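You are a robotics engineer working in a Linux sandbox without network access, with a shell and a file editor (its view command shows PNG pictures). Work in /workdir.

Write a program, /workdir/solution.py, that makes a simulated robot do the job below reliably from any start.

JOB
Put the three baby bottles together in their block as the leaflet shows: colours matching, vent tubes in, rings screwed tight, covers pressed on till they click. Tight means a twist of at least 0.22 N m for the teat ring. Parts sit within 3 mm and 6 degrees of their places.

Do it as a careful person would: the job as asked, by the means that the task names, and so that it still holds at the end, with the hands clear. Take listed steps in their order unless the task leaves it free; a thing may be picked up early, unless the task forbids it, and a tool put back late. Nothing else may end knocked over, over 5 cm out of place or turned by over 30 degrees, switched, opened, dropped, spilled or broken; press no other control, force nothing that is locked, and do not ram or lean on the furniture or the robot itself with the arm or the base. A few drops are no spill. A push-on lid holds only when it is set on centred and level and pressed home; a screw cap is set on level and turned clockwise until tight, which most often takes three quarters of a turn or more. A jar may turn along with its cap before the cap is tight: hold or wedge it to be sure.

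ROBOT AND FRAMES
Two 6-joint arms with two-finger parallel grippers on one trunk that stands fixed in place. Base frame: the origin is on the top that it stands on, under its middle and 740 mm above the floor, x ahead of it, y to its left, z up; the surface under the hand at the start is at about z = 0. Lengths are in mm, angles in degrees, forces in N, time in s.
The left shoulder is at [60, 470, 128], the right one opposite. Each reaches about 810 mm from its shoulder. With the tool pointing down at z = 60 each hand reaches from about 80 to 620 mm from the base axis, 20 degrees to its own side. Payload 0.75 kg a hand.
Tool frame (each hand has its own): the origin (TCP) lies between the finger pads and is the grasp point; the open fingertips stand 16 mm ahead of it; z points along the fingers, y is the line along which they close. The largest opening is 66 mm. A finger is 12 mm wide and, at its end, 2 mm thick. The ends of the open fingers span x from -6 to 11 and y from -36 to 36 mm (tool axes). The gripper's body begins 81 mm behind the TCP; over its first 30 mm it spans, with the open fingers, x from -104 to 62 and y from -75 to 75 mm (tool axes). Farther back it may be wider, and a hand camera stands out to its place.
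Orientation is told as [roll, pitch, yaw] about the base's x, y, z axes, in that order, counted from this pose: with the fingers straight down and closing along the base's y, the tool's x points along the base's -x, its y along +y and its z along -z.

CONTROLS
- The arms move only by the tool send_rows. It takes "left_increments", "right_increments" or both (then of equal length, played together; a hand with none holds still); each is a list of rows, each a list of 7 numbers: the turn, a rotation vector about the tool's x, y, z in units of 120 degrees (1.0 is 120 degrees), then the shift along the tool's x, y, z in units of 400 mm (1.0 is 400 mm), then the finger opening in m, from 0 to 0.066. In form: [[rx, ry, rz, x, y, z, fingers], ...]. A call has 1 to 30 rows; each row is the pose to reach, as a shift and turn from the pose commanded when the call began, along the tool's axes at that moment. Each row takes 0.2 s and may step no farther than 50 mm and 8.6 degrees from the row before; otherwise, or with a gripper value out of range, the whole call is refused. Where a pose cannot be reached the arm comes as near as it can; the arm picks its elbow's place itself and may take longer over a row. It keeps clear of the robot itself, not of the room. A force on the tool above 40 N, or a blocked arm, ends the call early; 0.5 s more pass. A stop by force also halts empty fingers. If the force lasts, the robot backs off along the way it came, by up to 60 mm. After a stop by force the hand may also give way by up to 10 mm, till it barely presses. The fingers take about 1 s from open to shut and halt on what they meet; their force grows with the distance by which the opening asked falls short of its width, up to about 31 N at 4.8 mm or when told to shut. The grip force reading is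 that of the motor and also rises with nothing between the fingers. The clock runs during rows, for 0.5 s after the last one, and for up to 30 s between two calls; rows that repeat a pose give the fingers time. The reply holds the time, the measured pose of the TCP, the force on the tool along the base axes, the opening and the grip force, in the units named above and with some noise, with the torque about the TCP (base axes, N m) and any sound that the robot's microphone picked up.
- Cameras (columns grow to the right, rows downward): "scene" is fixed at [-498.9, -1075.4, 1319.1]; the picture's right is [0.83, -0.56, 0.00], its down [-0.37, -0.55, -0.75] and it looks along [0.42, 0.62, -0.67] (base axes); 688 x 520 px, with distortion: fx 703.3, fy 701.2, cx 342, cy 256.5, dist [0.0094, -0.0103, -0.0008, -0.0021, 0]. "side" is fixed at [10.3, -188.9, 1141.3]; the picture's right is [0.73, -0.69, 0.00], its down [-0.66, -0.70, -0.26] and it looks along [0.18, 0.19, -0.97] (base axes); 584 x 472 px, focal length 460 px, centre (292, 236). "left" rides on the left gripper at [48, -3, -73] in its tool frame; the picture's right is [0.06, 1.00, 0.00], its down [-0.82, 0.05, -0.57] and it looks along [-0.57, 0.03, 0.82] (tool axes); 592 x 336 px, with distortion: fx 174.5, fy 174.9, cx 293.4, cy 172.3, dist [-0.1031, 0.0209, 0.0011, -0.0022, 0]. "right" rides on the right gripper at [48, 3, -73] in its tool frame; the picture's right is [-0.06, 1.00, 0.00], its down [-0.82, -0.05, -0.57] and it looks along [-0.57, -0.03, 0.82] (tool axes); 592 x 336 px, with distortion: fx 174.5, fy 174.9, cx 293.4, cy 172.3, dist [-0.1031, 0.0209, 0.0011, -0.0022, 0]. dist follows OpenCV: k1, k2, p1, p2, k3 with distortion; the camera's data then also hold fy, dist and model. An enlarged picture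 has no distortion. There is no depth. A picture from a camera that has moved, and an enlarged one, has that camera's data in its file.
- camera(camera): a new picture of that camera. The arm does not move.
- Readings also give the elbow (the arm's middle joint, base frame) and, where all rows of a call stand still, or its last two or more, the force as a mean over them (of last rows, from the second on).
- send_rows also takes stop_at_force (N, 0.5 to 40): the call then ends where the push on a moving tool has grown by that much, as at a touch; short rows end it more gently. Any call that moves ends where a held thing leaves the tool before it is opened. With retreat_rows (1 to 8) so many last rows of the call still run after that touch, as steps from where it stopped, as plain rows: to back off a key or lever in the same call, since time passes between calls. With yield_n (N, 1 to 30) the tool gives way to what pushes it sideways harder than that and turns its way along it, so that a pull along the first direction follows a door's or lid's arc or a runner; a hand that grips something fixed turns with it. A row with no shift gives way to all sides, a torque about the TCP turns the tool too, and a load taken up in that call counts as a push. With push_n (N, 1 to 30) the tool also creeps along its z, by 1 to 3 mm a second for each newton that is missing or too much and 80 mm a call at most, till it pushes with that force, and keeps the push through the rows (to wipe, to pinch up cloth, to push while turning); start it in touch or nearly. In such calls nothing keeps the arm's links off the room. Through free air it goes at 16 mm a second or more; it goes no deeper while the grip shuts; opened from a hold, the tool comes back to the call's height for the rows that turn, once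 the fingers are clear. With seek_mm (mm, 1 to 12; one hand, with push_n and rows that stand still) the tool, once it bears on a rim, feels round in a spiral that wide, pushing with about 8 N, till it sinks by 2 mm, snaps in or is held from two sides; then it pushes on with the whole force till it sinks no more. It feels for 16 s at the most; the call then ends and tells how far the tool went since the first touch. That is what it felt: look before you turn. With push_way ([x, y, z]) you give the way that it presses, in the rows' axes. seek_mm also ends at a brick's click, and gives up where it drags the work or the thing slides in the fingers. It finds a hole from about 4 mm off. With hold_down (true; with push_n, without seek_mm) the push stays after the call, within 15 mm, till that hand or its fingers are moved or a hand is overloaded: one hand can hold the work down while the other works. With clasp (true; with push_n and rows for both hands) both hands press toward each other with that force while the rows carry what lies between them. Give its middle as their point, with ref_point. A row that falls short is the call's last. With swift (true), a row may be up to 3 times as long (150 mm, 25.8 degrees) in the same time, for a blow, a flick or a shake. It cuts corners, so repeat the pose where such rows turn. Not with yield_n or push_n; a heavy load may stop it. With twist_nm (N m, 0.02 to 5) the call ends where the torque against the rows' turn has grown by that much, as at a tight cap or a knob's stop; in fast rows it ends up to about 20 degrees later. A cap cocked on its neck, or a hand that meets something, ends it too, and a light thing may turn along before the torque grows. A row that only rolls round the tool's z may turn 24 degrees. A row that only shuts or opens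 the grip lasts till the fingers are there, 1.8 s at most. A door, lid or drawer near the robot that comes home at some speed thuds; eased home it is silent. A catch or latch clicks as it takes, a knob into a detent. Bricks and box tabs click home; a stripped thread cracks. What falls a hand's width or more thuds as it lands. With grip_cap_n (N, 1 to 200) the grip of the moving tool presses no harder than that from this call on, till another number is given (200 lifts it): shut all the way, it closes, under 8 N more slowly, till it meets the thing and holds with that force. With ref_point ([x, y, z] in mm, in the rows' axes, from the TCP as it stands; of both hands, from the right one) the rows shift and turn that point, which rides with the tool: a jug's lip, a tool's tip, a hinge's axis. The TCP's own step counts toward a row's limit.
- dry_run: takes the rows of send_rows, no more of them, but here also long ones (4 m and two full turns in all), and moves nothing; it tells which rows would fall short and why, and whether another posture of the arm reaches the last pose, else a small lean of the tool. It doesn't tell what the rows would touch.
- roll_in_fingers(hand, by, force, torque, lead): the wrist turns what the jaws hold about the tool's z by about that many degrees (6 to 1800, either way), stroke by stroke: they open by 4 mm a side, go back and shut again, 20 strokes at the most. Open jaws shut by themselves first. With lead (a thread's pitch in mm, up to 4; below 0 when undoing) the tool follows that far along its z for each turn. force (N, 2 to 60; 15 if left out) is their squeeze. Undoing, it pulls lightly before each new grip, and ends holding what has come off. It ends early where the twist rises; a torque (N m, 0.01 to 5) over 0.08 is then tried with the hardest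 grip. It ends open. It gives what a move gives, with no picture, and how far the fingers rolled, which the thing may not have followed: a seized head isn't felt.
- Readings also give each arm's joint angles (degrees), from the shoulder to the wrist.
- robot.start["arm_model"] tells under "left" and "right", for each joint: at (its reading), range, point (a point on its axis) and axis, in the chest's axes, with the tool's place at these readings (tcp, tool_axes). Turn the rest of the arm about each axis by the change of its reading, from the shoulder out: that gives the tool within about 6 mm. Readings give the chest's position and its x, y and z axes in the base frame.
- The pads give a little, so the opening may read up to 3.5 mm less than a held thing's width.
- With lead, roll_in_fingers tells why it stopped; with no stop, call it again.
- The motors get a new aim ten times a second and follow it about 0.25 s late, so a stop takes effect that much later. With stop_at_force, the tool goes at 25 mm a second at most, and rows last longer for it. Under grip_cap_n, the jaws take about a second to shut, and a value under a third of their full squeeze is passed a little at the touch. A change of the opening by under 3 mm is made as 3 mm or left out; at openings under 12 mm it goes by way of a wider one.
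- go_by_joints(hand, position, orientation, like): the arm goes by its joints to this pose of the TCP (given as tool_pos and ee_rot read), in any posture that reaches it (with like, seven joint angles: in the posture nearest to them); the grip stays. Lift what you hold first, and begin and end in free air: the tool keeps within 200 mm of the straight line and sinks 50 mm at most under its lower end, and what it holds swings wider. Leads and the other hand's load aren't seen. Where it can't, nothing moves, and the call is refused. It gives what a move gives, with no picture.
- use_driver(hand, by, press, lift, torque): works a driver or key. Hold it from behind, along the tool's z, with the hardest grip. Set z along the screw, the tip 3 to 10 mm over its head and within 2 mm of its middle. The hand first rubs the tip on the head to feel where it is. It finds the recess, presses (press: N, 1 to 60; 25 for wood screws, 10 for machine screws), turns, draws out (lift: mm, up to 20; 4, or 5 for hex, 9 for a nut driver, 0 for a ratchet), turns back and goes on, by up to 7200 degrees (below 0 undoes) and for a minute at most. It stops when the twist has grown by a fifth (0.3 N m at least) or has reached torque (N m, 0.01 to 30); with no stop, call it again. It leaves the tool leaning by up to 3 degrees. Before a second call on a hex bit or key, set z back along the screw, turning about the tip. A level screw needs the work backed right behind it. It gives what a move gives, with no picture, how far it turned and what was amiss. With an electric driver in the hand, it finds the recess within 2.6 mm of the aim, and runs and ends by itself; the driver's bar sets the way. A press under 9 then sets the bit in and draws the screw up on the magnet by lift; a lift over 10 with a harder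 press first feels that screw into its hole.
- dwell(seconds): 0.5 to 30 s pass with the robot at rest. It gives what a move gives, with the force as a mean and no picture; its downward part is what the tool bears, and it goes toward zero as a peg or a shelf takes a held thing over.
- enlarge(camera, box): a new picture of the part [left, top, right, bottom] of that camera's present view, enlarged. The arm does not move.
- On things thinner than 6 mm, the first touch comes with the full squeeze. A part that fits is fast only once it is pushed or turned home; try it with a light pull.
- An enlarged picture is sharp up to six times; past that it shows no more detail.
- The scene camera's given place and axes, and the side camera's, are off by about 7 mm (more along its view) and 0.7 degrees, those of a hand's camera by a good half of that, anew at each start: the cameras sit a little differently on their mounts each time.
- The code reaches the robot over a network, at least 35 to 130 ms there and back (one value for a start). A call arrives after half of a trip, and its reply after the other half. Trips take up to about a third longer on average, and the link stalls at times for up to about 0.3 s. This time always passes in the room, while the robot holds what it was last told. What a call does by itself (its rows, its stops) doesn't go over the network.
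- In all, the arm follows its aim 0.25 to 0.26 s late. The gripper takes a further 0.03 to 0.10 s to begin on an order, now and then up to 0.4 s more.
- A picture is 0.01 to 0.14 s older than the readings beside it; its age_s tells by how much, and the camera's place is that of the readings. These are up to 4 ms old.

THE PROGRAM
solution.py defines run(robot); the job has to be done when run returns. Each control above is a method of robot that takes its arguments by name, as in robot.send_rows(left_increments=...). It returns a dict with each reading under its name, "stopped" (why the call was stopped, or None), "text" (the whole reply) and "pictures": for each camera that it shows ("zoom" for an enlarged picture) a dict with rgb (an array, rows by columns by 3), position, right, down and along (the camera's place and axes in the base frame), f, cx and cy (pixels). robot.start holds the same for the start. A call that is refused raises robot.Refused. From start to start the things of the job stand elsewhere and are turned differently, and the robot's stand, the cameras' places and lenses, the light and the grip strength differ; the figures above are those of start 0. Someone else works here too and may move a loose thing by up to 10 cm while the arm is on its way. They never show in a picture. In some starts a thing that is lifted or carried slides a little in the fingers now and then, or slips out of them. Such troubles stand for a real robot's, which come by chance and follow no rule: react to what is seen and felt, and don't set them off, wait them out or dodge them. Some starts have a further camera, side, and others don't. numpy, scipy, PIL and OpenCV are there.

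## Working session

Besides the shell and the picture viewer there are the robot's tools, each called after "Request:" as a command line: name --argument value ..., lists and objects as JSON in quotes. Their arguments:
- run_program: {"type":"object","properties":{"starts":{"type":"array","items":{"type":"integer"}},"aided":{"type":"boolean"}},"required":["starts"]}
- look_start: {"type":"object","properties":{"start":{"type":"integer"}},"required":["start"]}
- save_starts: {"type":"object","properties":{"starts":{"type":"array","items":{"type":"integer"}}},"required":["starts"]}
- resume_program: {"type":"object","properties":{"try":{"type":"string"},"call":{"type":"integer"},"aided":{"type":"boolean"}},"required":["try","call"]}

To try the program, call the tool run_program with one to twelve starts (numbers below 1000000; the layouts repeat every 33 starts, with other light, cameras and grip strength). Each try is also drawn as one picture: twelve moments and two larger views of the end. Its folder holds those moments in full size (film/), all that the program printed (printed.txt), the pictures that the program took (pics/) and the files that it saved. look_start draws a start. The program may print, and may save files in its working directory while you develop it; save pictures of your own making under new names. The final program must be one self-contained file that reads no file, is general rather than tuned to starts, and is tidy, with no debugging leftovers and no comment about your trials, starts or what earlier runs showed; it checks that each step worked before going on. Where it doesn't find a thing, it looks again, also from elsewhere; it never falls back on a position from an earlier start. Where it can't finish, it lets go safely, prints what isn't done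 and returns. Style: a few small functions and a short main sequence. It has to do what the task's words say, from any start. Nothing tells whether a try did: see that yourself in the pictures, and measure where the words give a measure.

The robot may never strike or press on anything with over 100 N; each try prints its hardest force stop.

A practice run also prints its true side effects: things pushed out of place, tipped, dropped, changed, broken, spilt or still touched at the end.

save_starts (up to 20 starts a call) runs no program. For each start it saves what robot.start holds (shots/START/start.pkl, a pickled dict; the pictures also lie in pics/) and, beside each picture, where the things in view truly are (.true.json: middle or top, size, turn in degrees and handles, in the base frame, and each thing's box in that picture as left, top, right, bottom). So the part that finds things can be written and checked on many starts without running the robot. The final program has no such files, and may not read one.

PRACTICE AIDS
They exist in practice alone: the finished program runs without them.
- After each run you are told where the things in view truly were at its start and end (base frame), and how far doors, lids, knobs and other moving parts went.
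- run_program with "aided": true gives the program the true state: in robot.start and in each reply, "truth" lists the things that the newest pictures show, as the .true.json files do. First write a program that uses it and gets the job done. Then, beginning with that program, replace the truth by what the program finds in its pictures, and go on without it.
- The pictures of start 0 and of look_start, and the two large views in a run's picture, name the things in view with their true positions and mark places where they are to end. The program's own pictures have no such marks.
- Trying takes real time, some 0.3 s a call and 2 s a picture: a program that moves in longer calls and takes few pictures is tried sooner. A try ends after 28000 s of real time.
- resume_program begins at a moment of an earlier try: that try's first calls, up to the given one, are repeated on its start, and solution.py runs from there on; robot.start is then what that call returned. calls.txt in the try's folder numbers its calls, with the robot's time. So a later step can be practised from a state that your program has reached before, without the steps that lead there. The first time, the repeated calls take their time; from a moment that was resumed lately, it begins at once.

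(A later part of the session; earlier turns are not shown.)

```bash
cd /workdir && cat src/45_search.py src/50_scene.py
```

```text
# ---------------------------------------------------------------- finding things in a picture

# For each kind: the height of its middle, the tilts at which it can rest, the least share of its edges to be met.
MIDDLE = dict(block=30, stand=84, leaflet=0, bottle=54, tube=72, ring=9, cover=25)
RESTS = dict(bottle=(0, 90), tube=(0, 78.5), ring=(0, 117), cover=(0, 90, 180))
CONVINCING = dict(block=.7, stand=.82, leaflet=.85, bottle=.58, tube=.7, ring=.62, cover=.72)


def resting(kind, lean):
    """The pose of a thing that rests on the table at this tilt, with its middle over the origin."""
    T = spin(1, lean) @ pose(-MIDDLE[kind] * UP)
    return shifted(T, -UP * carry(T, surface(kind) if lean else [(0, 0, 0)])[:, 2].min())


def unexplained(view, points, others):
    """Those of these points that lie neither in a known thing nor in line with one."""
    for kind, T in others:
        behind = points + (0 if kind in BOXES else 80) * unit(points - view.eye)
        points = points[~blocks_view(kind, T, behind, view.eye) & (distance(kind, T, points) > 4)]
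    return points


def spots_for(view, thing, height, step):
    """The points at this height where the picture shows the thing's colour."""
    bounds = np.s_[300:640:step, -400:400:step] if thing.kind == 'leaflet' else np.s_[-90:660:step, -740:720:step]
    spots = np.mgrid[bounds].reshape(2, -1).T
    spots = np.c_[spots, np.full(len(spots), height)]
    if thing.kind == 'leaflet':
        return spots
    shows = view.share(thing.colour) * view.open * (view.pale() if thing.colour == 'white' else 1)
    shows = cv2.dilate(shows, np.ones((int(view.focal[0] * dict(bottle=.17, ring=.08).get(thing.kind, .012)),) * 2))
    return spots[(sample(shows, view.project(spots)) > .5) & (unit(view.eye - spots)[:, 2] > .6)]


def contrast(view, thing, poses, width):
    """For each pose, how far the thing's colour lies inside its outline and not outside."""
    pieces = outline(thing, np.array([0, -50, 2000.] if thing.kind in BOXES else [250., 0, 350]))
    points, out = (np.vstack([p[i] for p in pieces if p[0] == thing.colour]) for i in (1, 2))
    points, out = (a[::len(a) // 30 + 1] for a in (points, out))
    inner, outer = (view.project(carry(poses, points + side * out)) for side in (-min(width, 3), width))
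    share = view.share(thing.colour)
    if thing.colour == 'white':
        brighter = (sample(view.hsv[2], inner) + 1) / (sample(view.hsv[2], outer) + 1)
        score = sample(share, inner) * ramp(brighter, 1.03, 1.2)
    else:
        score = np.maximum(sample(share, inner) - sample(share, outer), 0)
    return (score * sample(view.open, outer)).mean(1)


def likely_poses(view, thing, lean, others):
    """A few rough poses at which the picture may show the thing, resting at this tilt."""
    rest, step = resting(thing.kind, lean), 8 if thing.kind in BOXES else 4
    spots = unexplained(view, spots_for(view, thing, carry(rest, MIDDLE[thing.kind] * UP)[2], step), others)
    yaws = (np.arange(-115, -64, 3) if thing.kind == 'leaflet' else np.arange(0, 180, 5) if thing.kind in BOXES
            else np.arange(0, 360, 10) if lean % 180 else np.zeros(1))
    poses = shifted(spin(2, yaws) @ rest, spots[:, None] * (1, 1, 0)).reshape(-1, 4, 4)
    if not len(poses):
        return
    if thing.kind in BODIES:
        eye = np.einsum('ni,nij->nj', view.eye - poses[:, :3, 3], poses[:, :3, :3])
        poses = poses @ spin(2, np.arctan2(eye[:, 1], eye[:, 0]) / DEG)
    scores = np.concatenate([contrast(view, thing, poses[i:i + 4000], step) for i in range(0, len(poses), 4000)])
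    middles = carry(poses, [MIDDLE[thing.kind] * UP])[:, 0]
    for _ in range(7):
        best = np.argmax(scores)
        if scores[best] < .2:
            return
        yield poses[best]
        scores[norm(middles - middles[best]) < 4 * step] = 0


def search(view, thing, others, leans, riders):
    """The best convincing fit of the thing on the table, with what rides on it, if this picture has one."""
    askew = 5 if len(leans) > 1 else 2.5
    spread, best, most = np.diag([6, 6, 6, askew, askew, 4]) ** 2, None, 0
    in_sight = .4 if riders else .5 if thing.kind == 'leaflet' else .68
    for lean in leans:
        for T in likely_poses(view, thing, lean, others):
            if thing.kind == 'block' and T[:3, 0] @ thing.pose()[:3, 0] < 0:
                T = T @ spin(2, 180)
            fit = Fit(view, thing, T, spread, others + [(kind, T @ local) for kind, local in riders])
            if (fit.share > CONVINCING[thing.kind] * (.85 if riders else 1) and fit.shown > in_sight and fit.stretch < 4.5
                    and len(unexplained(view, carry(fit.T, [MIDDLE[thing.kind] * UP]), others))):
                merit = fit.share * (2 + fit.shown) - fit.stretch / 20
                best, most = (fit, merit) if merit > most else (best, most)
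    return best


# ---------------------------------------------------------------- the scene

# The spread of a thing that has just been found, and the play of a thing, by how it rests.
FLAT, ANYHOW = [40, 40, .3, .1, .1, 20], [40, 40, 5, 5, 5, 20]
SLIDING, TUMBLING, SEATED = np.array([(2, 2, 0, 0, 0, 1), (2, 2, 1.5, 1.5, 1.5, 1), (.5, .5, 0, 0, 0, 0)])
GRIPPED = np.array([1.5, .5, 1.5, 1, 2.5, 1])
SURE = 2


class Scene:
    """The arms, and all that is known about the things on the table."""

    def __init__(self, robot):
        self.robot, self.belief = robot, Belief()
        self.arms = [Arm(robot, self.belief, side) for side in ('left', 'right')]
        kinds = ([('block', 'wood'), ('stand', 'white'), ('leaflet', 'white')]
                 + [(kind, colour) for kind in ('bottle', 'ring') for colour in COLOURS]
                 + [('tube', 'blue'), ('cover', 'white')] * 3)
        self.things = [Thing(self.belief, kind, colour) for kind, colour in kinds]
        self.block, self.stand, self.leaflet = self.things[:3]
        self.sought, self.marks = list(self.things), np.zeros((len(POCKETS), len(COLOURS)))

    def parts(self, kind):
        return [thing for thing in self.things if thing.kind == kind]

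    def lose(self, thing):
        thing.attach(None, thing.pose(), ANYHOW)
        thing.credit = 0

    def doubt(self, thing):
        """Marks a thing to be looked at again."""
        thing.credit = min(thing.credit, 1)

    def shake(self, thing, amount):
        self.belief.loosen(thing.slot, amount * thing.play)

    def grasp(self, arm, thing):
        """Notes that the fingers have shut on a part, which centres it between them."""
        local = inv(arm.tool.pose()) @ thing.pose()
        local = aligned(local, unit(local[:3, 2] * (1, 0, 1)))
        local[1, 3] = 0
        thing.attach(arm.tool, local, [1, .3, 1, .5, 1.5, .5])
        arm.held, thing.play, thing.credit = thing, GRIPPED, SURE + 1

    def expect(self, thing, parent, local, sigma):
        thing.attach(parent, local, sigma)
        thing.play = TUMBLING

    def release(self, arm, holder):
        thing, arm.held = arm.held, None
        local = inv(holder.pose()) @ thing.pose() if holder else thing.pose()
        self.expect(thing, holder, local, [1.5, 1.5, 2, 2, 2, 2])

    def settle(self, thing, seat, slack):
        """Notes that a part rests level on its seat, about this near to its middle."""
        self.belief.observe(thing, thing.parent, like(thing.local, seat), np.diag([1 / slack] * 2 + [5, 8, 8, 0]))
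        thing.play = SEATED

    def others(self, *left_out):
        return [(thing.kind, thing.pose()) for thing in self.things if thing.known() and thing not in left_out]

    def obstacles(self, *left_out):
        fixed = [('mast', pose((-10, 0, 0)))] + [('shoulder', arm.origin) for arm in self.arms]
        return fixed + self.others(*left_out, *[arm.held for arm in self.arms])

    def look(self, arm, box=None, wanted=()):
        """Takes a picture, follows the known things in it and searches it for the wanted ones."""
        reply = self.robot.enlarge(camera=arm.side, box=box) if box else self.robot.camera(camera=arm.side)
        picture = reply['pictures']['zoom' if box else arm.side]
        arm.stand_at(camera_pose(picture) @ inv(arm.mount))
        view = View(picture, arm.camera, arm.gains)
        if not arm.held and not box:
            arm.fingers.gap = arm.gap
            fit = Fit(view, arm.fingers, arm.fingers.pose(), self.belief.spread(arm.fingers, arm.camera), [])
            if fit.share > .5:
                self.accept(view, arm.fingers, fit)
        view.cover_fingers(arm.tool.pose(), arm.gap)
        for thing in self.things:
            thing.seen = False
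        near = [thing for thing in self.things if thing.known() and norm(thing.place() - view.eye) < 650]
        if np.trace(self.belief.spread(arm.camera)[3:, 3:]) > 1.5:
            near.sort(key=lambda thing: -self.fit(view, thing).worth(thing))
        for thing in filter(Thing.known, near):
            self.follow(view, thing)
        self.discover(view, [thing for thing in wanted if not thing.credit])
        if self.block.seen and not any(bottle.handled for bottle in self.parts('bottle')):
            self.read_marks(view)
        return view

    def accept(self, view, thing, fit):
        self.belief.observe(thing, view.camera, fit.seen, fit.root)
        view.update()
        thing.seen = True

    def fit(self, view, thing, plays=1):
        spread = self.belief.spread(thing, view.camera) + np.diag((plays * thing.play + [.7, .7, .7, .3, .3, .3]) ** 2)
        return Fit(view, thing, thing.pose(), spread, self.others(thing))

    def follow(self, view, thing):
        """Fits a thing near where it is believed to be, or else a little farther off, and keeps count of its credit."""
        self.shake(thing, .05)
        fit, convincing = self.fit(view, thing), CONVINCING[thing.kind]
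        if fit.share < convincing and fit.shown > .4 and norm(thing.place() - view.eye) < 280:
            wide = self.fit(view, thing, 4)
            fit = wide if wide.share > max(.92 * convincing, fit.share + .12) else fit
        enough = convincing * (.6 if thing.parent else .75 if thing.credit >= SURE else .92)
        if fit.share > enough and fit.met > 12 and fit.stretch < 5:
            surprise = self.belief.surprise(thing, view.camera, fit.seen, fit.root)
            if surprise > 4:
                self.shake(thing, 2)
                surprise = self.belief.surprise(thing, view.camera, fit.seen, fit.root)
            fit.root /= max(surprise / 3.5, 1) ** 2
            self.accept(view, thing, fit)
            if norm(view.eye - thing.seen_from) > 60 and fit.shown > .45:
                thing.credit, thing.seen_from = min(thing.credit + 1, SURE + 1), view.eye
        elif fit.shown > .55 and unit(view.eye - thing.place())[2] > .6:
            if not thing.parent or thing.credit < SURE:
                thing.credit -= 1
                if not thing.credit:
                    self.lose(thing)

    def discover(self, view, wanted):
        """Searches a picture for things whose places are unknown."""
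        hopeless = set()
        for thing in wanted:
            if thing.handled and self.find_on_seat(view, thing) or (thing.kind, thing.colour) in hopeless:
                continue
            leans = RESTS[thing.kind] if thing.handled or thing.kind == 'tube' else [0]
            riders = [(part.kind, inv(thing.pose()) @ part.pose()) for part in self.things if part.rides_on(thing)]
            fit = search(view, thing, self.others(), leans, riders)
            if fit:
                thing.attach(None, fit.guess, ANYHOW if len(leans) > 1 else FLAT)
                thing.credit, thing.seen_from, thing.play = 1, view.eye, TUMBLING if len(leans) > 1 else SLIDING
                self.accept(view, thing, fit)
            else:
                hopeless.add((thing.kind, thing.colour))

    def find_on_seat(self, view, thing):
        """Whether a part that was lost near its seat shows on it, if only askew."""
        guess = thing.holder.pose() @ thing.seat @ pose(4 * UP)
        if not thing.holder.known() or norm(thing.place() - guess[:3, 3]) > 80:
            return False
        fit = Fit(view, thing, guess, np.diag([5, 5, 6, 8, 8, 1]) ** 2, self.others())
        if fit.share > .9 * CONVINCING[thing.kind] and fit.shown > .5 and fit.stretch < 4:
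            self.expect(thing, thing.holder, inv(thing.holder.pose()) @ guess, ANYHOW)
            thing.credit, thing.seen_from = 1, view.eye
            self.accept(view, thing, fit)
        return thing.seen

    def read_marks(self, view):
        """Adds up which colours show on the block's top beside each pocket."""
        for votes, x in zip(self.marks, POCKETS):
            points = carry(self.block.pose(), [(x + dx, y, 30) for dx in range(-20, 21, 5) for y in (-37, 37)])
            for kind, T in self.others(self.block):
                points = points[~blocks_view(kind, T, points, view.eye)]
            pixels = view.project(points)
            votes += [sample(view.share(colour) * view.open, pixels).sum() for colour in COLOURS]

    def pocket(self, colour):
        """Where the pocket that is marked with this colour lies along the block."""
        order = max(itertools.permutations(range(3)), key=lambda order: self.marks[order, range(3)].sum())
        return POCKETS[order[COLOURS.index(colour)]]

    def go(self, arm, T):
        """Takes a hand to a pose by a free way, with the other arm parked."""
        for other in self.arms:
            if other is not arm and not other.parked:
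                self.park(other)
        self.travel(arm, T)

    def travel(self, arm, T):
        arm.parked = False
        ceiling = 135 if self.leaflet.credit else 280
        for _ in range(2):
            arm.fly(route(arm, T, self.obstacles(), ceiling))
            if norm(arm.miss(T)) < 14:
                return
        raise Trouble('the %s arm did not get there' % arm.side)

    def park(self, arm):
        self.travel(arm, pose(arm.origin[:3, 3] + (210, 0, 190)) @ DOWN)
        arm.parked = True


# ---------------------------------------------------------------- looking round

ZOOMS = ([40, 0, 336, 168], [256, 0, 552, 168])
SPOTS = ((230, 60), (380, 260), (470, 480), (250, 520), (130, 290))


class Missing(Trouble):
    """Something is nowhere to be found."""


def inspect(scene, spot, turn=0, height=310, arms=None):
    """Looks at a spot from above, with the arm that does so most easily, and searches for what is missing."""
    def stance(arm):
        x, y = spot[:2] - arm.origin[:2, 3]
        return (*vantage(arm, spot, np.arctan2(y, x) / DEG + turn, height, scene.obstacles()), arm)

    cost, T, arm = min(map(stance, arms or scene.arms), key=lambda option: option[0] + option[2].parked)
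    if np.isfinite(cost):
        scene.go(arm, T)
        for box in (None, *ZOOMS):
            scene.look(arm, box, scene.sought)


def survey(scene, turn):
    """Looks all over the table, for as long as something is missing."""
    for arm, side in zip(scene.arms, (1, -1)):
        for x, y in SPOTS:
            if not all(thing.credit for thing in scene.sought):
                inspect(scene, np.array([x, side * y, 0.]), turn * side, arms=[arm])


def confirm(scene, turn):
    """Looks at the last known place of each thing that is in doubt."""
    for thing in scene.sought:
        if thing.credit < SURE and thing.seen_from.any():
            inspect(scene, carry(thing.pose(), MIDDLE[thing.kind] * UP) * (1, 1, 0), turn, 310 if thing.parent else 270)


def locate(scene):
    """Makes sure of the place of every thing, by looking from more and more sides."""
    for turn in (0, 70, -70, 140, -140):
        confirm(scene, turn + 45)
        confirm(scene, turn - 45)
        survey(scene, turn)
        if all(thing.credit >= SURE for thing in scene.sought):
            return
        if turn:
            scene.sought = [thing for thing in scene.sought if thing.credit or thing.kind not in ('stand', 'leaflet')]
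    missing = {thing.kind for thing in scene.sought if not thing.credit}
    if missing:
        raise Missing('a %s is nowhere to be seen' % ' and a '.join(missing))
    for thing in scene.sought:
        thing.credit = max(thing.credit, SURE)
```

```bash
cd /workdir && cat src/60_skills.py src/70_main.py; cat dev/dbg.py; cat mk.sh lg.sh build.sh
```

```text
# ---------------------------------------------------------------- picking and placing

class Hold:
    """A way to hold a part: the fingertips' height on it, its width there, the opening before and the squeeze."""

    def __init__(self, tips, width, opening, squeeze, leans=range(-60, 61, 10)):
        self.width, self.opening, self.squeeze = width, opening, squeeze
        self.grips = np.array([grip(tips, lean) for lean in leans])


ACROSS = (-110, -90, -70, 70, 90, 110)
HOLDS = dict(bottle=[Hold(96, 37, 58, 200)], ring=[Hold(4, 49.5, 66, 200)], cover=[Hold(14, 48, 66, 16)],
             tube=[Hold(75.5, 14, 27, 18)] + [Hold(z, 7.6, 24, 18, ACROSS) for z in (12, 30, 48)])
# How a part goes onto its seat: the seat's height in the holder, the height on the part of what has to line up,
# the heights above the seat at which the hand pauses in the free, and those by which it feels its way down.
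SEATS = dict(bottle=(8, 0, (50, 27), (17, 12, 5, -3)), tube=(41.5, 70.5, (90, 7), (-2,)),
             ring=(105.5, 0, (45, 15), (5, 1, -3)), cover=(11, 0, (60, 14), (3, -2)))
ON_TABLE = (50, 9), (1, -3)
# Where else a part is tried that has come down on the rim of its seat.
HOPS = np.vstack([np.zeros((2, 3)), circle(2, 0, 6), circle(3.8, 0, 9)])


def sight(scene, arm, thing):
    """Looks at a thing that the hand works on, and makes sure that it shows."""
    scene.look(arm)
    if not thing.seen:
        scene.doubt(thing)
        raise Trouble('a %s is not where it was' % thing.kind)


def check_load(scene, arm):
    """Makes sure that the held part is still there, and sees how it sits in the fingers."""
    if arm.gap < 3:
        raise Trouble('a %s has slipped' % arm.held.kind)
    scene.shake(arm.held, .3)
    scene.look(arm)


def near(arm, T):
    off = step_between(arm.tool.pose(), T)
    return norm(off[:3]) < 7 and norm(off[3:]) < 2.5


def reach_for(scene, arm, thing, tool, opening):
    """Brings the open fingers round a thing, to a tool pose that keeps to it as its estimate improves."""
    before = thing.pose()
    target = lambda back: like(before, thing.pose()) @ inv(before) @ tool @ pose(-back * UP)
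    arm.opening = opening
    scene.go(arm, target(HOVER))
    sight(scene, arm, thing)
    if not near(arm, target(HOVER)):
        arm.glide(target(HOVER))
        sight(scene, arm, thing)
    others = scene.obstacles(thing)
    if clearance(arm, arm.joints(np.array([target(back) for back in (30, 12, 0)])), others, opening)[0].min() < 0:
        raise Trouble('a %s is hemmed in' % thing.kind)
    arm.glide(target(22))
    sight(scene, arm, thing)
    arm.home_in(target(0), PINCH, 1.3)


def pick(scene, arm, thing, hold, tool, lift):
    reach_for(scene, arm, thing, tool, hold.opening)
    thing.handled = True
    arm.shut(hold.squeeze)
    if not hold.width - 4.5 < arm.gap < hold.width + 2.5:
        scene.shake(thing, 2)
        scene.doubt(thing)
        raise Trouble('the fingers missed a %s' % thing.kind)
    scene.grasp(arm, thing)
    arm.heard = ''
    arm.glide(shifted(arm.tool.pose(), lift))
    check_load(scene, arm)


def lower(arm, T, point, heights):
    """Goes down toward a tool pose in steps, till something stops the load. Tells how far above it that is."""
    for height in heights:
        arm.follow(arm.line(shifted(T, height * UP)))
        above = arm.miss(T, point)[2]
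        if above > height + 2.3:
            break
    return above


def put(scene, arm, holder, seat, tool):
    """Sets the held part down on a seat in the holder's frame, or on the table, and lets go."""
    thing = arm.held
    mate, (high, low), steps = SEATS[thing.kind][1:] if holder else (MIDDLE[thing.kind], *ON_TABLE)
    target = lambda shift: shifted(like(thing.pose(), holder.pose() @ seat if holder else seat) @ inv(thing.local), shift)
    point = lambda: carry(thing.local, mate * UP)
    scene.go(arm, shifted(tool, high * UP))
    check_load(scene, arm)
    if holder and not (holder.seen or scene.block.seen):
        sight(scene, arm, scene.block)
    if not near(arm, target(high * UP)):
        arm.glide(target(high * UP))
        check_load(scene, arm)
    for tries, aside in enumerate(HOPS):
        arm.glide(target(low * UP + aside))
        check_load(scene, arm)
        arm.home_in(target(low * UP + aside), point(), .7)
        if lower(arm, target(aside), point(), steps) < 3.5 + tries / 8 or not holder:
            let_go(scene, arm, holder)
            return sight(scene, arm, thing)
        arm.glide(shifted(arm.tool.pose(), -UP * arm.miss(target(low * UP), point())[2]))
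    raise Trouble('a %s does not go onto its seat' % thing.kind)


def let_go(scene, arm, holder=None):
    """Stops pressing, opens the fingers and draws them back."""
    arm.press(0)
    if arm.held:
        scene.release(arm, holder)
    arm.open_to(min(arm.gap + 16, OPEN))
    arm.glide(arm.tool.pose() @ pose(-HOVER * UP))


class Errand:
    """Taking one part to a seat: in one grasp, or else with a stop on the table."""
    STOPOVER = 9

    def __init__(self, scene, thing, holder):
        self.scene, self.thing, self.holder = scene, thing, holder
        x = scene.pocket(thing.colour) if holder is scene.block else 0
        self.seat, self.holds = pose((x, 0, SEATS[thing.kind][0])), HOLDS[thing.kind]
        self.goal, self.obstacles = holder.pose() @ self.seat, scene.obstacles(thing)
        self.rise = SEATS[thing.kind][2][0] * UP
        self.lift = self.rise if thing.parent else 55 * way_out(thing.kind, thing.pose(), self.obstacles)

    def costs(self, T, lift):
        """The cost of meeting the part at T, for each arm and grip."""
        return np.array([np.concatenate([visits(arm, T, hold.grips, lift, hold.opening, self.obstacles)[0].min(1)
                                         for hold in self.holds]) for arm in self.scene.arms])

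    def first(self):
        return self.costs(self.thing.pose(), self.lift)

    def last(self):
        return self.costs(self.goal, self.rise)

    def stopovers(self):
        """Poses on the table: each with the costs of meeting the part there and of taking it on from there."""
        lying = self.thing.kind == 'tube'
        rests = spin(2, np.arange(0, 360, 60)) @ resting('tube', RESTS['tube'][1]) if lying else [np.eye(4)]
        poses = [shifted(rest, spot) for spot in free_spots(self.obstacles, 6 if lying else 12) for rest in rests]
        there = [self.costs(T, ON_TABLE[0][0] * UP) for T in poses]
        return [(T, costs, (costs + self.last).min() + self.STOPOVER) for T, costs in zip(poses, there)]

    def fetch(self):
        """Picks the part up with the arm and grasp that make the whole errand easiest, and returns that arm."""
        total = self.first + self.last
        if total.min() > self.first.min() + self.last.min() + self.STOPOVER:
            total = np.min([total] + [self.first + costs + rest for _, costs, rest in self.stopovers], 0)
        if not np.isfinite(total.min()):
            self.scene.doubt(self.thing)
            raise Trouble('a %s cannot be grasped' % self.thing.kind)
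        side, index = np.unravel_index(np.argmin(total), total.shape)
        arm, (hold, chosen) = self.scene.arms[side], [(hold, g) for hold in self.holds for g in hold.grips][index]
        costs, tools = visits(arm, self.thing.pose(), chosen[None], self.lift, hold.opening, self.obstacles)
        self.thing.holder, self.thing.seat = self.holder, self.seat
        pick(self.scene, arm, self.thing, hold, tools[0, np.argmin(costs)], self.lift)
        return arm

    def deliver(self, arm, aside=False):
        """Puts the held part on its seat if this grasp allows it, else aside on the table."""
        def option(holder, seat, T, lift, rest):
            costs, tools = visits(arm, T, inv(self.thing.local)[None], lift, arm.gap + 16, self.obstacles)
            costs = costs[0] + (np.nan_to_num(arm.joints(tools[0])[:, 5] - arm.q[5]) / 200) ** 2
            return costs.min() + rest, holder, seat, tools[0, np.argmin(costs)]

        options = [option(self.holder, self.seat, self.goal, self.rise, np.inf if aside else 0)]
        if options[0][0] > 2 * self.STOPOVER:
            options += [option(None, T, T, ON_TABLE[0][0] * UP, min(rest, 99)) for T, _, rest in self.stopovers]
        cost, *where = min(options, key=lambda option: option[0])
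        if not np.isfinite(cost):
            raise Trouble('there is nowhere to put a %s' % self.thing.kind)
        put(self.scene, arm, *where)

    def done(self):
        """Whether the part sits squarely on its seat."""
        thing, mate = self.thing, SEATS[self.thing.kind][1] * UP
        if thing.parent is not self.holder:
            return False
        off = inv(self.seat) @ thing.local
        if (carry(off, mate) - mate)[2] > 4 or tilt(off) > 5:
            return False
        if thing.kind in ('bottle', 'tube'):
            self.scene.settle(thing, self.seat, 1.5 if thing.kind == 'bottle' else 20)
        return norm((thing.local - self.seat)[:2, 3]) < (1.8 if thing.kind == 'tube' else 4)


def install(scene, thing, holder):
    """Takes a part to its seat on the holder."""
    for _ in range(4):
        errand = Errand(scene, thing, holder)
        if errand.done():
            return
        errand.deliver(next((arm for arm in scene.arms if arm.held is thing), None) or errand.fetch())
    raise Trouble('a %s does not sit right' % thing.kind)


# ---------------------------------------------------------------- screwing and pressing

TIGHT_HEIGHT, TIGHT_TWIST, FULL_TURN = 100.5, .25, 640


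def stroke_for(scene, ring):
    """The arm, grip, first tool pose and angle of the longest clockwise stroke on a ring."""
    options = []
    for arm, lean in itertools.product(scene.arms, (0, -8, 8, -16, 16, -26, 26)):
        held = grip(14.5, lean, (.5, 0, 13))
        costs, tools = (a[0, ::-1] for a in visits(arm, aligned(ring.pose(), UP), held[None], 0 * UP, 58,
                                                   scene.obstacles(ring)))
        q = arm.joints(tools)
        onward = (costs < 30) & np.roll(costs < 30, -1) & (np.abs(np.roll(q, -1, 0) - q).max(1) < 30)
        steps = [np.argmin(np.r_[np.roll(onward, -i), False]) for i in range(len(q))]
        first = np.argmax(steps)
        if steps[first] >= 4:
            merit = min(steps[first], 20) - abs(lean) - np.median(np.roll(costs, -first)[:steps[first]])
            options.append((merit - arm.parked, arm, held, tools[first], 10 * steps[first]))
    if not options:
        raise Trouble('a ring is out of reach')
    return max(options, key=lambda option: option[0])[1:]


def swing(T, held, angle, pace):
    """Tool poses that turn clockwise from T about the axis of what the tool grips."""
    return T @ inv(held) @ spin(2, -np.linspace(0, angle, int(angle / pace) + 2)) @ held


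def grip_ledge(arm):
    """Shuts the fingers on the narrow upper part of a ring, so that their tips stand just over its wide part."""
    for _ in range(3):
        arm.shut(200)
        if 39 < arm.gap < 45.5:
            return
        rise = 3 if arm.gap > 42 else -3
        arm.open_to(58)
        arm.glide(shifted(arm.tool.pose(), rise * UP))
    raise Trouble('the fingers missed a ring')


def stroke(arm, held, angle, firm):
    """Turns a ring once and goes back. The push on it wedges the bottle. Tells whether it resisted the twist."""
    grip_ledge(arm)
    start, force = arm.tool.pose(), 35 if firm else 18
    arm.press(force)
    path = joints_for(swing(frames(arm.q)[6], held, angle, 2 if firm else 7)[1:])
    stopped = arm.press(force, path, **(dict(twist_nm=TIGHT_TWIST) if firm else {}))
    arm.press(0)
    arm.open_to(58)
    start[2, 3] = arm.tool.place()[2] + .5
    arm.fly(arm.joints(swing(start, held, 0 if stopped and firm else angle, 20)[::-1]))
    arm.home_in(start, PINCH, 1.3)
    return 'torque' in (stopped or '')


def screw(scene, ring):
    """Turns a ring down its thread, and on till it has twice withstood the twist of a tight one."""
    if not ring.turned:
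        scene.settle(ring, ring.seat, 1)
    arm, held, tool, span = stroke_for(scene, ring)
    reach_for(scene, arm, ring, tool, 58)
    while ring.turned < FULL_TURN:
        angle = min(span, FULL_TURN - ring.turned)
        ring.turned += angle
        stroke(arm, held, angle, False)
    withstood = 0
    for _ in range(8):
        withstood += withstood < 2 and stroke(arm, held, min(span, 60), True)
    scene.expect(ring, ring.parent, like(ring.local, pose((TIGHT_HEIGHT + 1.5) * UP)), [.7, .7, 3, 2, 2, 1])
    let_go(scene, arm)
    sight(scene, arm, ring)
    if withstood < 2 or ring.local[2, 3] > TIGHT_HEIGHT + 3 or tilt(ring.local) > 5:
        raise Trouble('a ring is not tight')
    scene.settle(ring, pose(TIGHT_HEIGHT * UP), .4)


def click_on(scene, cover):
    """Presses on a cover with the shut fingertips, harder and harder, till it clicks."""
    grips = np.array([grip(53, lean, (3.2, 0, FINGERTIP)) for lean in range(-30, 31, 10)])
    options = [(*visits(arm, cover.pose(), grips, 0 * UP, 0, scene.obstacles(cover)), arm) for arm in scene.arms]
    costs, tools, arm = min(options, key=lambda option: option[0].min() + 2 * option[2].parked)
    clicked = lambda: any('snap' in each.heard for each in scene.arms)
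    reach_for(scene, arm, cover, tools[np.unravel_index(np.argmin(costs), costs.shape)], 0)
    lower(arm, arm.tool.pose(), PINCH, (-6, -10))
    for force in (16, 25, 34):
        if not clicked():
            arm.press(force)
    let_go(scene, arm)
    scene.shake(cover, 1)
    sight(scene, arm, cover)
    if not clicked():
        raise Trouble('a cover does not click on')
    scene.settle(cover, cover.seat, .4)


# ---------------------------------------------------------------- the job

HOLDERS = dict(bottle='block', tube='bottle', ring='bottle', cover='ring')
FASTENINGS = dict(ring=screw, cover=click_on)


def choose(scene, kind):
    """The part of this kind to do next, and its holder: the one that has been begun, or else the easiest."""
    parts = [part for part in scene.parts(kind) if not part.fitted]
    for part in parts:
        if part.handled:
            return part, part.holder
    taken = [part.holder for part in scene.parts(kind) if part.fitted]
    holders = [scene.block] * 3 if kind == 'bottle' else [h for h in scene.parts(HOLDERS[kind]) if h not in taken]
    errands = [Errand(scene, part, holder) for part, holder in zip(parts, holders)]
    costs = np.array([[min((a.first + b.last).min(), 30) for b in errands] for a in errands])
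    each = range(len(parts))
    orders = [each] if kind in ('bottle', 'ring') else itertools.permutations(each)
    order = min(orders, key=lambda order: costs[each, order].sum())
    first = np.argmin(costs[each, order])
    return parts[first], holders[order[first]]


def fit_next(scene, kind):
    locate(scene)
    part, holder = choose(scene, kind)
    install(scene, part, holder)
    if kind in FASTENINGS:
        FASTENINGS[kind](scene, part)
    part.fitted = True
    for arm in scene.arms:
        arm.heard = ''


def recover(scene):
    """Gets the hands clear after a step has failed, and notes what has slipped out of them."""
    for arm in scene.arms:
        if arm.held and arm.gap < 3:
            scene.lose(arm.held)
            arm.held = None
        if not arm.parked:
            with contextlib.suppress(Trouble):
                if arm.held:
                    arm.press(0)
                    arm.glide(shifted(arm.tool.pose(), 30 * UP))
                else:
                    let_go(scene, arm)


def insist(scene, kind):
    """Fits one more part of a kind, in several tries if need be."""
    for tries_left in range(7, -1, -1):
        try:
            return fit_next(scene, kind)
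        except Trouble as trouble:
            recover(scene)
            if isinstance(trouble, Missing) or not tries_left:
                raise


def withdraw(scene):
    """Sets down what a hand still holds, and takes both hands out of the way."""
    for arm in scene.arms:
        with contextlib.suppress(Trouble):
            if arm.held:
                Errand(scene, arm.held, arm.held.holder).deliver(arm, aside=True)
        with contextlib.suppress(Trouble):
            if not arm.parked:
                scene.park(arm)


def run(robot):
    scene = Scene(robot)
    try:
        for kind in ('bottle', 'tube', 'ring', 'cover'):
            for _ in COLOURS:
                insist(scene, kind)
    except Trouble as trouble:
        print('Stopped, because %s.' % trouble)
        print('Not fitted:', ', '.join(part.colour + ' ' + part.kind for part in scene.things[3:] if not part.fitted))
    withdraw(scene)


# ================================================================ development harness
import time, traceback, pickle, os, sys
np.set_printoptions(precision=1, suppress=True, linewidth=220)
NAMES={'tube stand':'stand','bottle leaflet':'leaflet','bottle block':'block','vented bottle':'bottle','teat ring':'ring','teat cover':'cover','vent tube':'tube'}
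MID=dict(stand=42,leaflet=0,block=15,bottle=56,ring=26.5,cover=24.5,tube=42.5)
class D: depth=0; n=0; clock=0; truth=[]; fits=[]; scene=None; log=None; step=0; rec=[]; quiet=False; t0=time.time(); troubles=[]; events=[]; inside=0
def log(*a): print('#%d %.0fs'%(D.n,D.clock)+'  '*D.depth,*a,file=D.log,flush=True)
def name(x):
    if isinstance(x,Thing): return '%s%s'%(x.kind,x.colour[0].upper() if x.kind in('bottle','ring') else D.scene.parts(x.kind).index(x) if x.kind in('tube','cover') else '')
    if isinstance(x,Arm): return x.side
    if isinstance(x,np.ndarray): return str(x[:3,3])+'t%.0f'%tilt(x@DOWN if x[2,2]<0 else x) if x.shape==(4,4) else str(x) if x.size<7 else ''
    if isinstance(x,(int,float,str)): return str(x)
    if callable(x): return x.__name__
    return ''
class Wrap:
    def __init__(s,robot): s.robot=robot; s.start=robot.start; s.Refused=robot.Refused; D.truth=robot.start.get('truth',[])
    def __getstate__(s): return {}
    def __getattr__(s,nm):
        if nm.startswith('__') or nm=='robot': raise AttributeError
        def f(**k):
            if D.n>=CAP: raise SystemError('call cap')
            r=getattr(s.robot,nm)(**k); D.n+=1; D.clock=r.get('clock',D.clock); D.last=r
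            D.rec.append((nm,k,{a:(b if a!='pictures' else {c:{e:g for e,g in d.items() if e!='rgb'} for c,d in b.items()}) for a,b in r.items()}))
            if r.get('truth'): D.truth=r['truth']
            if nm=='send_rows':
                side='left' if 'left_increments' in k else 'right'
                extra=[l for l in r['text'].split('\n') if not l.startswith(('clock','left','right','chest')) and l.strip()]
                log('. %s%d p%s F%s Tz%.2f gap%.1f'%(side[0],len(k[side+'_increments']),np.array(r[side+'_tool_pos']),np.round(r[side+'_wrist_force']).astype(int),r[side+'_torque'][2],r[side+'_finger_gap']),{a:b for a,b in k.items() if 'incr' not in a} or '',' | '.join(extra)[:200])
            return r
        return f
def truth_list(truth):
    out=[]
    for t in truth:
        if t['name'] not in NAMES: continue
        k=NAMES[t['name']]; c=np.array(t['centre'],float)
        if k=='leaflet': c=carry(pose(c*[1,1,0],(0,0,t['yaw'])),(0,-96.5,0))
        out.append((k,c,t))
    return out
def err(t):
    c=carry(t.pose(),(0,0,MID[t.kind])); L=[u for u in truth_list(D.truth) if u[0]==t.kind]
    if not L: return ''
    u=min(L,key=lambda u:norm(u[1]-c)); return ' e%s t%.0f/%d'%(np.round(c-u[1]).astype(int),tilt(t.pose()),u[2]['tilt'])
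def overlay(view,fits,k=1.5):
    im=np.clip(view.image[:,:,::-1],0,255)*(.6+.4*view.open[:,:,None]); im=cv2.resize(im.astype(np.uint8),None,fx=k,fy=k,interpolation=cv2.INTER_CUBIC)
    for th,f in fits:
        if hasattr(f.edges,'weight'):
            for u,w in zip(f.edges.pixels,f.edges.weight): cv2.circle(im,tuple(np.int32(((u+.5)*k-.5)*16)),13,((0,255,255) if th.seen else (255,128,0)) if w>.4 else (0,0,255),-1,cv2.LINE_AA,4)
            if th.kind!='fingers': cv2.putText(im,'%s %.2f'%(name(th),f.share),tuple(np.int32(f.edges.pixels.max(0)*k)),0,.38,(255,255,0),1)
    cv2.putText(im,'#%d'%D.n,(4,16),0,.55,(255,255,255),2)
    return im
def traced(fn):
    @functools.wraps(fn)
    def g(*a,**k):
        log('>',fn.__name__,' '.join(filter(None,map(name,a)))); D.depth+=1
        try: r=fn(*a,**k)
        except Trouble as e:
            if not hasattr(e,'told'): e.told=True; log('!! TROUBLE',e); D.troubles.append('#%d %s'%(D.n,e))
            raise
        finally: D.depth-=1
        if isinstance(r,(bool,np.bool_)): log('<',r)
        return r
    return g
def patch():
    G=globals()
    for nm in TRACE:
        if '.' in nm: c,m=nm.split('.'); hasattr(G[c],m) and setattr(G[c],m,traced(getattr(G[c],m)))
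        elif nm in G: G[nm]=traced(G[nm])
    fit0,accept0,look0,trim0,insist0,init0=Scene.fit,Scene.accept,Scene.look,Arm.home_in,insist,Scene.__init__
    def init(s,*a): D.scene=s; init0(s,*a)
    def fit(s,view,thing,*a,**k): f=fit0(s,view,thing,*a,**k); D.fits[thing]=f; return f
    def accept(s,view,thing,f): D.fits[thing]=f; accept0(s,view,thing,f)
    def look(s,arm,*a,**k):
        D.fits={}; before={t:t.credit for t in s.things}; v=look0(s,arm,*a,**k); cv2.imwrite('o%04d.jpg'%D.n,overlay(v,D.fits.items()),[1,88]); out=[]
        for t,f in D.fits.items():
            if t.kind=='fingers': continue
            near=norm((t.place()-carry(arm.tool.pose(),(0,0,20)))[:2])<45 or t is arm.held; changed=bool(before[t])!=bool(t.credit) or t.credit<before[t]
            if near or changed:
                L=inv(arm.tool.pose())@t.pose() if t is arm.held else t.local if t.parent else t.pose()
                out.append('%s%s%s %.2f v%.1f s%.1f %s%s%s'%('' if t.seen else '-',name(t),'(c%d>%d)'%(before[t],t.credit) if changed else '',f.share,f.shown,getattr(f,'stretch',0),L[:3,3],' ax%s'%(L[:2,2]/DEG) if t.parent else '',err(t)))
        log('look',arm.side[0],'; '.join(out)); return v
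    def trim(s,T,point,*a):
        m0=s.miss(T,point); trim0(s,T,point,*a); log('home',m0,'->',s.miss(T,point))
    lower0=lower
    def low(arm,T,point,hs):
        r=lower0(arm,T,point,hs); log('LOWER',name(arm.held) if arm.held else 'tips',arm.miss(T,point)); return r
    G['lower']=low
    def ins(scene,step,*a):
        if D.step<SKIP: D.step+=1; return
        pickle.dump(scene,open('ck%d.pkl'%D.step,'wb')); log('=== step',D.step,step,'real %.0f'%(time.time()-D.t0)); D.step+=1
        if D.step>STOP: raise Trouble('stop')
        return insist0(scene,step,*a)
    def flags():
        S=D.scene; return [(t.handled,S.things.index(t.holder) if t.holder else None,t.seat,t.play,t.fitted,t in S.sought) for t in S.things]
    def event(cls,m):
        f0=getattr(cls,m)
        def f(s,*a):
            code=lambda x:('T',D.scene.things.index(x)) if isinstance(x,Thing) else ('A',D.scene.arms.index(x)) if isinstance(x,Arm) else ('L',len(x)) if m=='look' and isinstance(x,list) and isinstance(x[0],Thing) else ('V',x)
            top=not D.inside; D.inside+=1
            if top and hasattr(D.scene,'things'): D.events.append((D.n,m,[('A',D.scene.arms.index(s))] if cls is Arm else [code(x) for x in a],flags() if m=='look' else None))
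            try: return f0(s,*a)
            finally: D.inside-=1
        setattr(cls,m,f)
    Scene.fit,Scene.accept,Scene.look,Arm.home_in,G['insist'],Scene.__init__=fit,accept,look,trim,ins,init
    event(Arm,'take')
    for m in 'look lose doubt expect shake grasp release settle'.split(): event(Scene,m)
TRACE='sight check_load reach_for pick put let_go install stroke screw click_on recover inspect Scene.park Scene.travel Scene.lose fit_next withdraw'.split()
real_run=run; SKIP=0; STOP=99; CAP=1000; RESUME=None
def run(robot):
    D.log=open('log.txt','w'); patch(); w=Wrap(robot)
    if RESUME:
        class U(pickle.Unpickler):
            def find_class(s,m,n): return globals()[n] if n in globals() and not m.startswith('numpy') else super().find_class(m,n)
        S=D.scene=U(open(RESUME,'rb')).load(); S.robot=w
        for a in S.arms: a.robot=w
        Scene.__new__=lambda c,*a:S; Scene.__init__=lambda *a:None
    try: real_run(w)
    except Exception: log(traceback.format_exc()); print(traceback.format_exc()[-500:])
    finally:
        pickle.dump((robot.start,D.rec,D.events),open('rec.pkl','wb'))
        print('calls %d clock %.0f real %.0f steps %d troubles %d'%(D.n,D.clock,time.time()-D.t0,D.step,len(D.troubles)),'; '.join(D.troubles)[:300])
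#!/bin/bash
# mk.sh [python settings]  -> development solution.py
cd /workdir; ./build.sh; cat dev/core.py dev/dbg.py > dev/live.py; echo "$1" >> dev/live.py; python3 -m py_compile dev/live.py
printf "import sys\nsys.path.insert(0, '/workdir/dev')\nfrom live import run  # $(md5sum < dev/live.py | cut -c1-8)\n" > solution.py
#!/bin/bash
# lg.sh run from to [width]
awk -v a=$2 -v b=$3 '{n=substr($1,2)+0} n>=a&&n<=b' /workdir/runs/$1/log.txt | grep -v '> travel\|> check_load\|> sight' | sed 's/  */ /g; s/\[ /[/g; s/ \]/]/g' | cut -d' ' -f1,3- | cut -c1-${4:-260}
#!/bin/bash
cd /workdir; cat src/[0-9]*.py > dev/core.py
```

```bash
cd /workdir && ls runs | tail -20; ./lg.sh 024_start0 360 440 220
```

```text
018_start9
019_start0
019_start2
019_start3
020_start0
020_start2
021_start0
021_start2
021_start3
021_start4
021_start5
021_start6
022_start0
022_start6
023_start0
024_start0
024_start3
024_start5
025_start0
025_start5
#360 look l block 0.69 v0.3 s0.5 [163.6 150.9 -0.4] e[3 2 0] t0/0; -bottleO 0.00 v0.0 s0.0 [-0.6 -0.2 8.1] ax[-0. -0.] e[3 1 0] t0/0; tube1 0.95 v0.4 s0.9 [-26.2 0. 87.3] ax[18.1 0.1] e[2 2 0] t2/0
#360 > put left bottleO [0. 0. 41.5]t0 [164. 147.5 140.2]t19
#361 . l12 p[160.5 145.7 231.8] F[3 -7 2] Tz-0.09 gap12.6 
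#362 look l block 0.72 v0.3 s0.4 [163.6 150.9 -0.4] e[3 2 0] t0/0; -bottleO 0.00 v0.1 s0.0 [-0.6 -0.2 8.1] ax[-0. -0.] e[3 1 0] t0/0; tube1 0.94 v0.4 s0.5 [-26.2 0. 87.1] ax[18.2 0.1] e[3 2 0] t0/2
#363 . l13 p[157.9 148.7 151.] F[0 0 1] Tz-0.06 gap12.6 
#364 look l block 0.62 v0.3 s0.6 [163.6 150.9 -0.4] e[3 2 0] t0/0; -bottleO 0.00 v0.1 s0.0 [-0.6 -0.2 8.1] ax[-0. -0.] e[3 1 0] t0/0; tube1 0.96 v0.4 s0.9 [-26.5 0. 87.] ax[18.4 0.2] e[2 2 1] t1/2
#365 . l8 p[157.9 149.5 145.8] F[-1 7 -1] Tz-0.10 gap12.6 
#366 . l8 p[158.1 146.6 147.2] F[-1 1 -1] Tz0.01 gap12.6 
#367 . l8 p[158.5 146.9 147.4] F[0 3 -1] Tz-0.01 gap12.6 
#367 home [-0.2 3.5 3.9] -> [-0.1 -0.4 -0.2]
#368 . l8 p[159. 145.6 141.1] F[2 -6 5] Tz-0.05 gap12.6 
#368 LOWER tube1 [0.5 -1.7 0.5]
#368 > let_go left bottleO
#369 . l3 p[159. 146.2 141.3] F[-1 4 -3] Tz-0.05 gap12.6 
#370 . l1 p[158.9 145.7 141.] F[0 2 -1] Tz0.00 gap28.6 
#371 . l11 p[163.3 127.8 198.2] F[-1 6 -2] Tz0.03 gap28.6 
#372 look l block 0.67 v0.4 s1.0 [163.6 151. -0.4] e[3 2 0] t0/0; bottleO 0.88 v0.5 s1.8 [-0.5 -0.2 8.1] ax[-0. -0.] e[3 1 0] t0/0; tube1 0.97 v1.0 s0.7 [-0.7 -0.6 42.6] ax[1.1 0.2] e[2 0 0] t1/0
#372 === step 5 tube real 1348
#372 > fit_next tube
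#372 > install tube2 bottleP
#372 > pick left tube2 [196.1 502.3 26.6]t38 [0. 0. 55.]
#372 > reach_for left tube2 [196.1 502.3 26.6]t38 27
#373 . l30 p[227. 488.3 175.] F[5 2 3] Tz-0.16 gap28.6 
#374 . l17 p[205.1 537.1 73.2] F[2 2 1] Tz0.04 gap28.6 
#375 look l 
#376 . l10 p[202.5 518.9 48.2] F[0 2 4] Tz-0.09 gap28.6 
#377 look l 
#378 . l9 p[202.4 517.3 46.6] F[0 2 3] Tz-0.06 gap28.6 
#379 . l9 p[202.4 517.2 46.5] F[0 1 3] Tz-0.03 gap28.6 
#380 . l9 p[202.3 517.1 46.5] F[0 1 4] Tz-0.06 gap28.6 
#380 home [3.1 17.4 22.8] -> [0.5 16.7 20.]
#381 . l1 p[202.3 516.3 46.] F[-1 1 2] Tz-0.09 gap0.0 {'grip_cap_n': 18} 
#381 !! TROUBLE the fingers missed a tube
#381 > recover 
#381 > let_go left
#382 . l3 p[203.6 515.4 45.5] F[-1 1 3] Tz0.00 gap0.0 
#383 . l1 p[203. 514.8 45.2] F[3 4 -1] Tz0.01 gap16.0 
#384 . l11 p[205.5 546.6 89.2] F[-2 -2 -1] Tz-0.16 gap16.0 
#384 > fit_next tube
#384 > inspect [195.3 483.3 0.] 45 270
#385 . l29 p[156.7 436.5 268.9] F[1 -1 4] Tz0.04 gap16.0 
#386 look l tube2 0.76 v1.0 s0.8 [189.5 413.8 5.2] e[-1 3 2] t78/78
#387 look l tube2 0.76 v1.0 s1.5 [188.6 413. 7.5] e[-2 2 6] t76/78
#388 look l tube2 0.76 v1.0 s0.9 [188.4 412.6 8.6] e[-2 2 7] t76/78
#388 > install tube2 bottleP
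#388 > pick left tube2 [194.5 501.8 34.3]t46 [0. 0. 55.]
#388 > reach_for left tube2 [194.5 501.8 34.3]t46 27
#389 . l30 p[201.5 545.7 74.1] F[1 1 1] Tz-0.02 gap27.1 
#390 . l1 p[201.5 545.7 74.1] F[0 1 1] Tz-0.01 gap27.1 
#391 look l 
#392 . l10 p[202.5 518.5 42.1] F[-1 -1 2] Tz0.01 gap27.1 
#393 look l 
#394 . l9 p[203. 510.8 32.6] F[0 3 2] Tz-0.04 gap27.1 
#395 . l8 p[203. 510.6 32.6] F[0 3 2] Tz0.02 gap27.1 
#396 . l8 p[203. 510.5 32.5] F[0 2 1] Tz-0.01 gap27.1 
#396 home [2.5 14.9 15.4] -> [0.7 7.1 4.7]
#397 . l1 p[203.4 509.5 32.3] F[-1 0 2] Tz-0.05 gap0.0 {'grip_cap_n': 18} 
#397 !! TROUBLE the fingers missed a tube
#397 > recover 
#397 > let_go left
#398 . l3 p[203.6 508.9 32.3] F[0 2 1] Tz-0.14 gap0.0 
#399 . l1 p[204.5 508.6 31.9] F[0 2 4] Tz-0.16 gap16.0 
#400 . l11 p[207.6 546.8 70.4] F[0 -2 -2] Tz0.01 gap16.0 
#400 > fit_next tube
#400 > inspect [194.7 483.7 0.] 45 270
#401 . l30 p[156.6 437.6 268.1] F[3 0 3] Tz-0.05 gap16.0 
#402 . l1 p[156.6 437.6 268.] F[0 0 0] Tz0.05 gap16.0 
#403 look l tube2 0.74 v1.0 s2.0 [187.7 412.8 5.6] e[0 4 1] t80/78
#404 look l tube2 0.78 v1.0 s1.7 [187.3 411.8 7.6] e[-1 2 5] t77/78
#405 look l tube2 0.76 v1.0 s0.8 [187.3 411.5 8.3] e[-1 2 6] t77/78
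#405 > install tube2 bottleP
#405 > pick left tube2 [186.3 501.4 32.3]t47 [0. 0. 55.]
#405 > reach_for left tube2 [186.3 501.4 32.3]t47 27
#406 . l30 p[189.4 544.4 71.] F[1 -2 2] Tz0.15 gap27.1 
#407 . l2 p[189.3 544.2 71.2] F[0 -3 1] Tz0.07 gap27.1 
#408 look l 
#409 . l10 p[192.6 530.6 51.5] F[0 2 3] Tz-0.07 gap27.1 
#410 look l 
#411 . l10 p[192.5 530.5 51.4] F[-1 3 3] Tz-0.03 gap27.1 
#412 . l10 p[192.5 530.3 51.4] F[0 2 3] Tz-0.06 gap27.1 
#413 . l10 p[192.4 530.2 51.4] F[0 2 4] Tz-0.04 gap27.1 
#413 home [1.5 27.6 25.3] -> [-1.3 27.4 23.8]
#414 . l1 p[192.6 529.7 50.9] F[-1 0 3] Tz-0.06 gap0.0 {'grip_cap_n': 18} 
#414 !! TROUBLE the fingers missed a tube
#414 > recover 
#414 > let_go left
#415 . l3 p[192.6 529.2 50.4] F[-2 -1 2] Tz0.05 gap0.0 
#416 . l1 p[192.6 529.2 49.9] F[0 2 0] Tz-0.07 gap16.0 
#417 . l11 p[193. 569.5 88.1] F[-1 -1 -1] Tz-0.08 gap16.0 
#417 > fit_next tube
#417 > inspect [187.5 482.6 0.] 45 270
#418 . l30 p[149.5 435.1 269.] F[-1 0 1] Tz0.06 gap16.0 
#419 . l2 p[149.6 435.1 268.9] F[-1 -1 1] Tz0.05 gap16.0 
#420 look l tube2 0.83 v1.0 s0.7 [187.9 413. 5.5] e[0 4 2] t79/78
#421 look l tube2 0.78 v1.0 s1.7 [187.1 411.9 8.4] e[-1 2 6] t77/78
#422 look l tube2 0.75 v1.0 s1.1 [186.9 411.5 9.5] e[-2 2 7] t77/78
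#422 > install tube2 bottleP
#422 > pick left tube2 [185.7 501.3 33.8]t47 [0. 0. 55.]
#422 > reach_for left tube2 [185.7 501.3 33.8]t47 27
#423 . l30 p[190.2 546.3 72.4] F[1 0 3] Tz0.02 gap27.1 
#424 . l2 p[190.1 546.2 72.3] F[2 2 2] Tz0.00 gap27.1 
#425 look l 
#426 . l10 p[193.4 530.5 51.2] F[-1 2 3] Tz-0.02 gap27.1 
#427 look l 
#428 . l10 p[193.3 530.3 51.1] F[-1 1 2] Tz-0.01 gap27.1 
#429 . l10 p[193.3 530.1 51.] F[-1 1 3] Tz0.03 gap27.1 
#430 . l10 p[193.3 530. 51.] F[0 2 3] Tz-0.05 gap27.1 
#430 home [2.1 26.7 24.4] -> [-0.4 26.8 22.9]
#431 . l1 p[193.5 528.5 50.6] F[0 3 0] Tz0.02 gap0.0 {'grip_cap_n': 18} 
#431 !! TROUBLE the fingers missed a tube
#431 > recover 
#431 > let_go left
#432 . l3 p[192.8 527.1 49.9] F[2 3 0] Tz-0.03 gap0.0 
#433 . l1 p[193.1 526.9 49.5] F[3 3 1] Tz-0.04 gap16.0 
#434 . l11 p[191.1 567.2 88.8] F[-1 -2 0] Tz0.10 gap16.0 
#434 > fit_next tube
#434 > inspect [187.3 482.7 0.] 45 270
#435 . l30 p[148.6 437.1 268.4] F[-2 -1 2] Tz0.14 gap16.0 
#436 . l2 p[148.6 437.1 268.3] F[-1 0 2] Tz0.06 gap16.0 
#437 look l tube2 0.80 v1.0 s0.9 [188.1 412.9 5.9] e[0 4 2] t79/78
#438 look l tube2 0.79 v1.0 s1.0 [187.5 411.6 6.8] e[-1 2 4] t78/78
#439 look l tube2 0.76 v1.0 s1.3 [187.2 411.1 8.2] e[-1 2 5] t77/78
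#439 > install tube2 bottleP
#439 > pick left tube2 [186.4 501.3 31.2]t47 [0. 0. 55.]
#439 > reach_for left tube2 [186.4 501.3 31.2]t47 27
#440 . l30 p[191.7 546.5 67.9] F[1 -1 1] Tz0.07 gap27.1 
```

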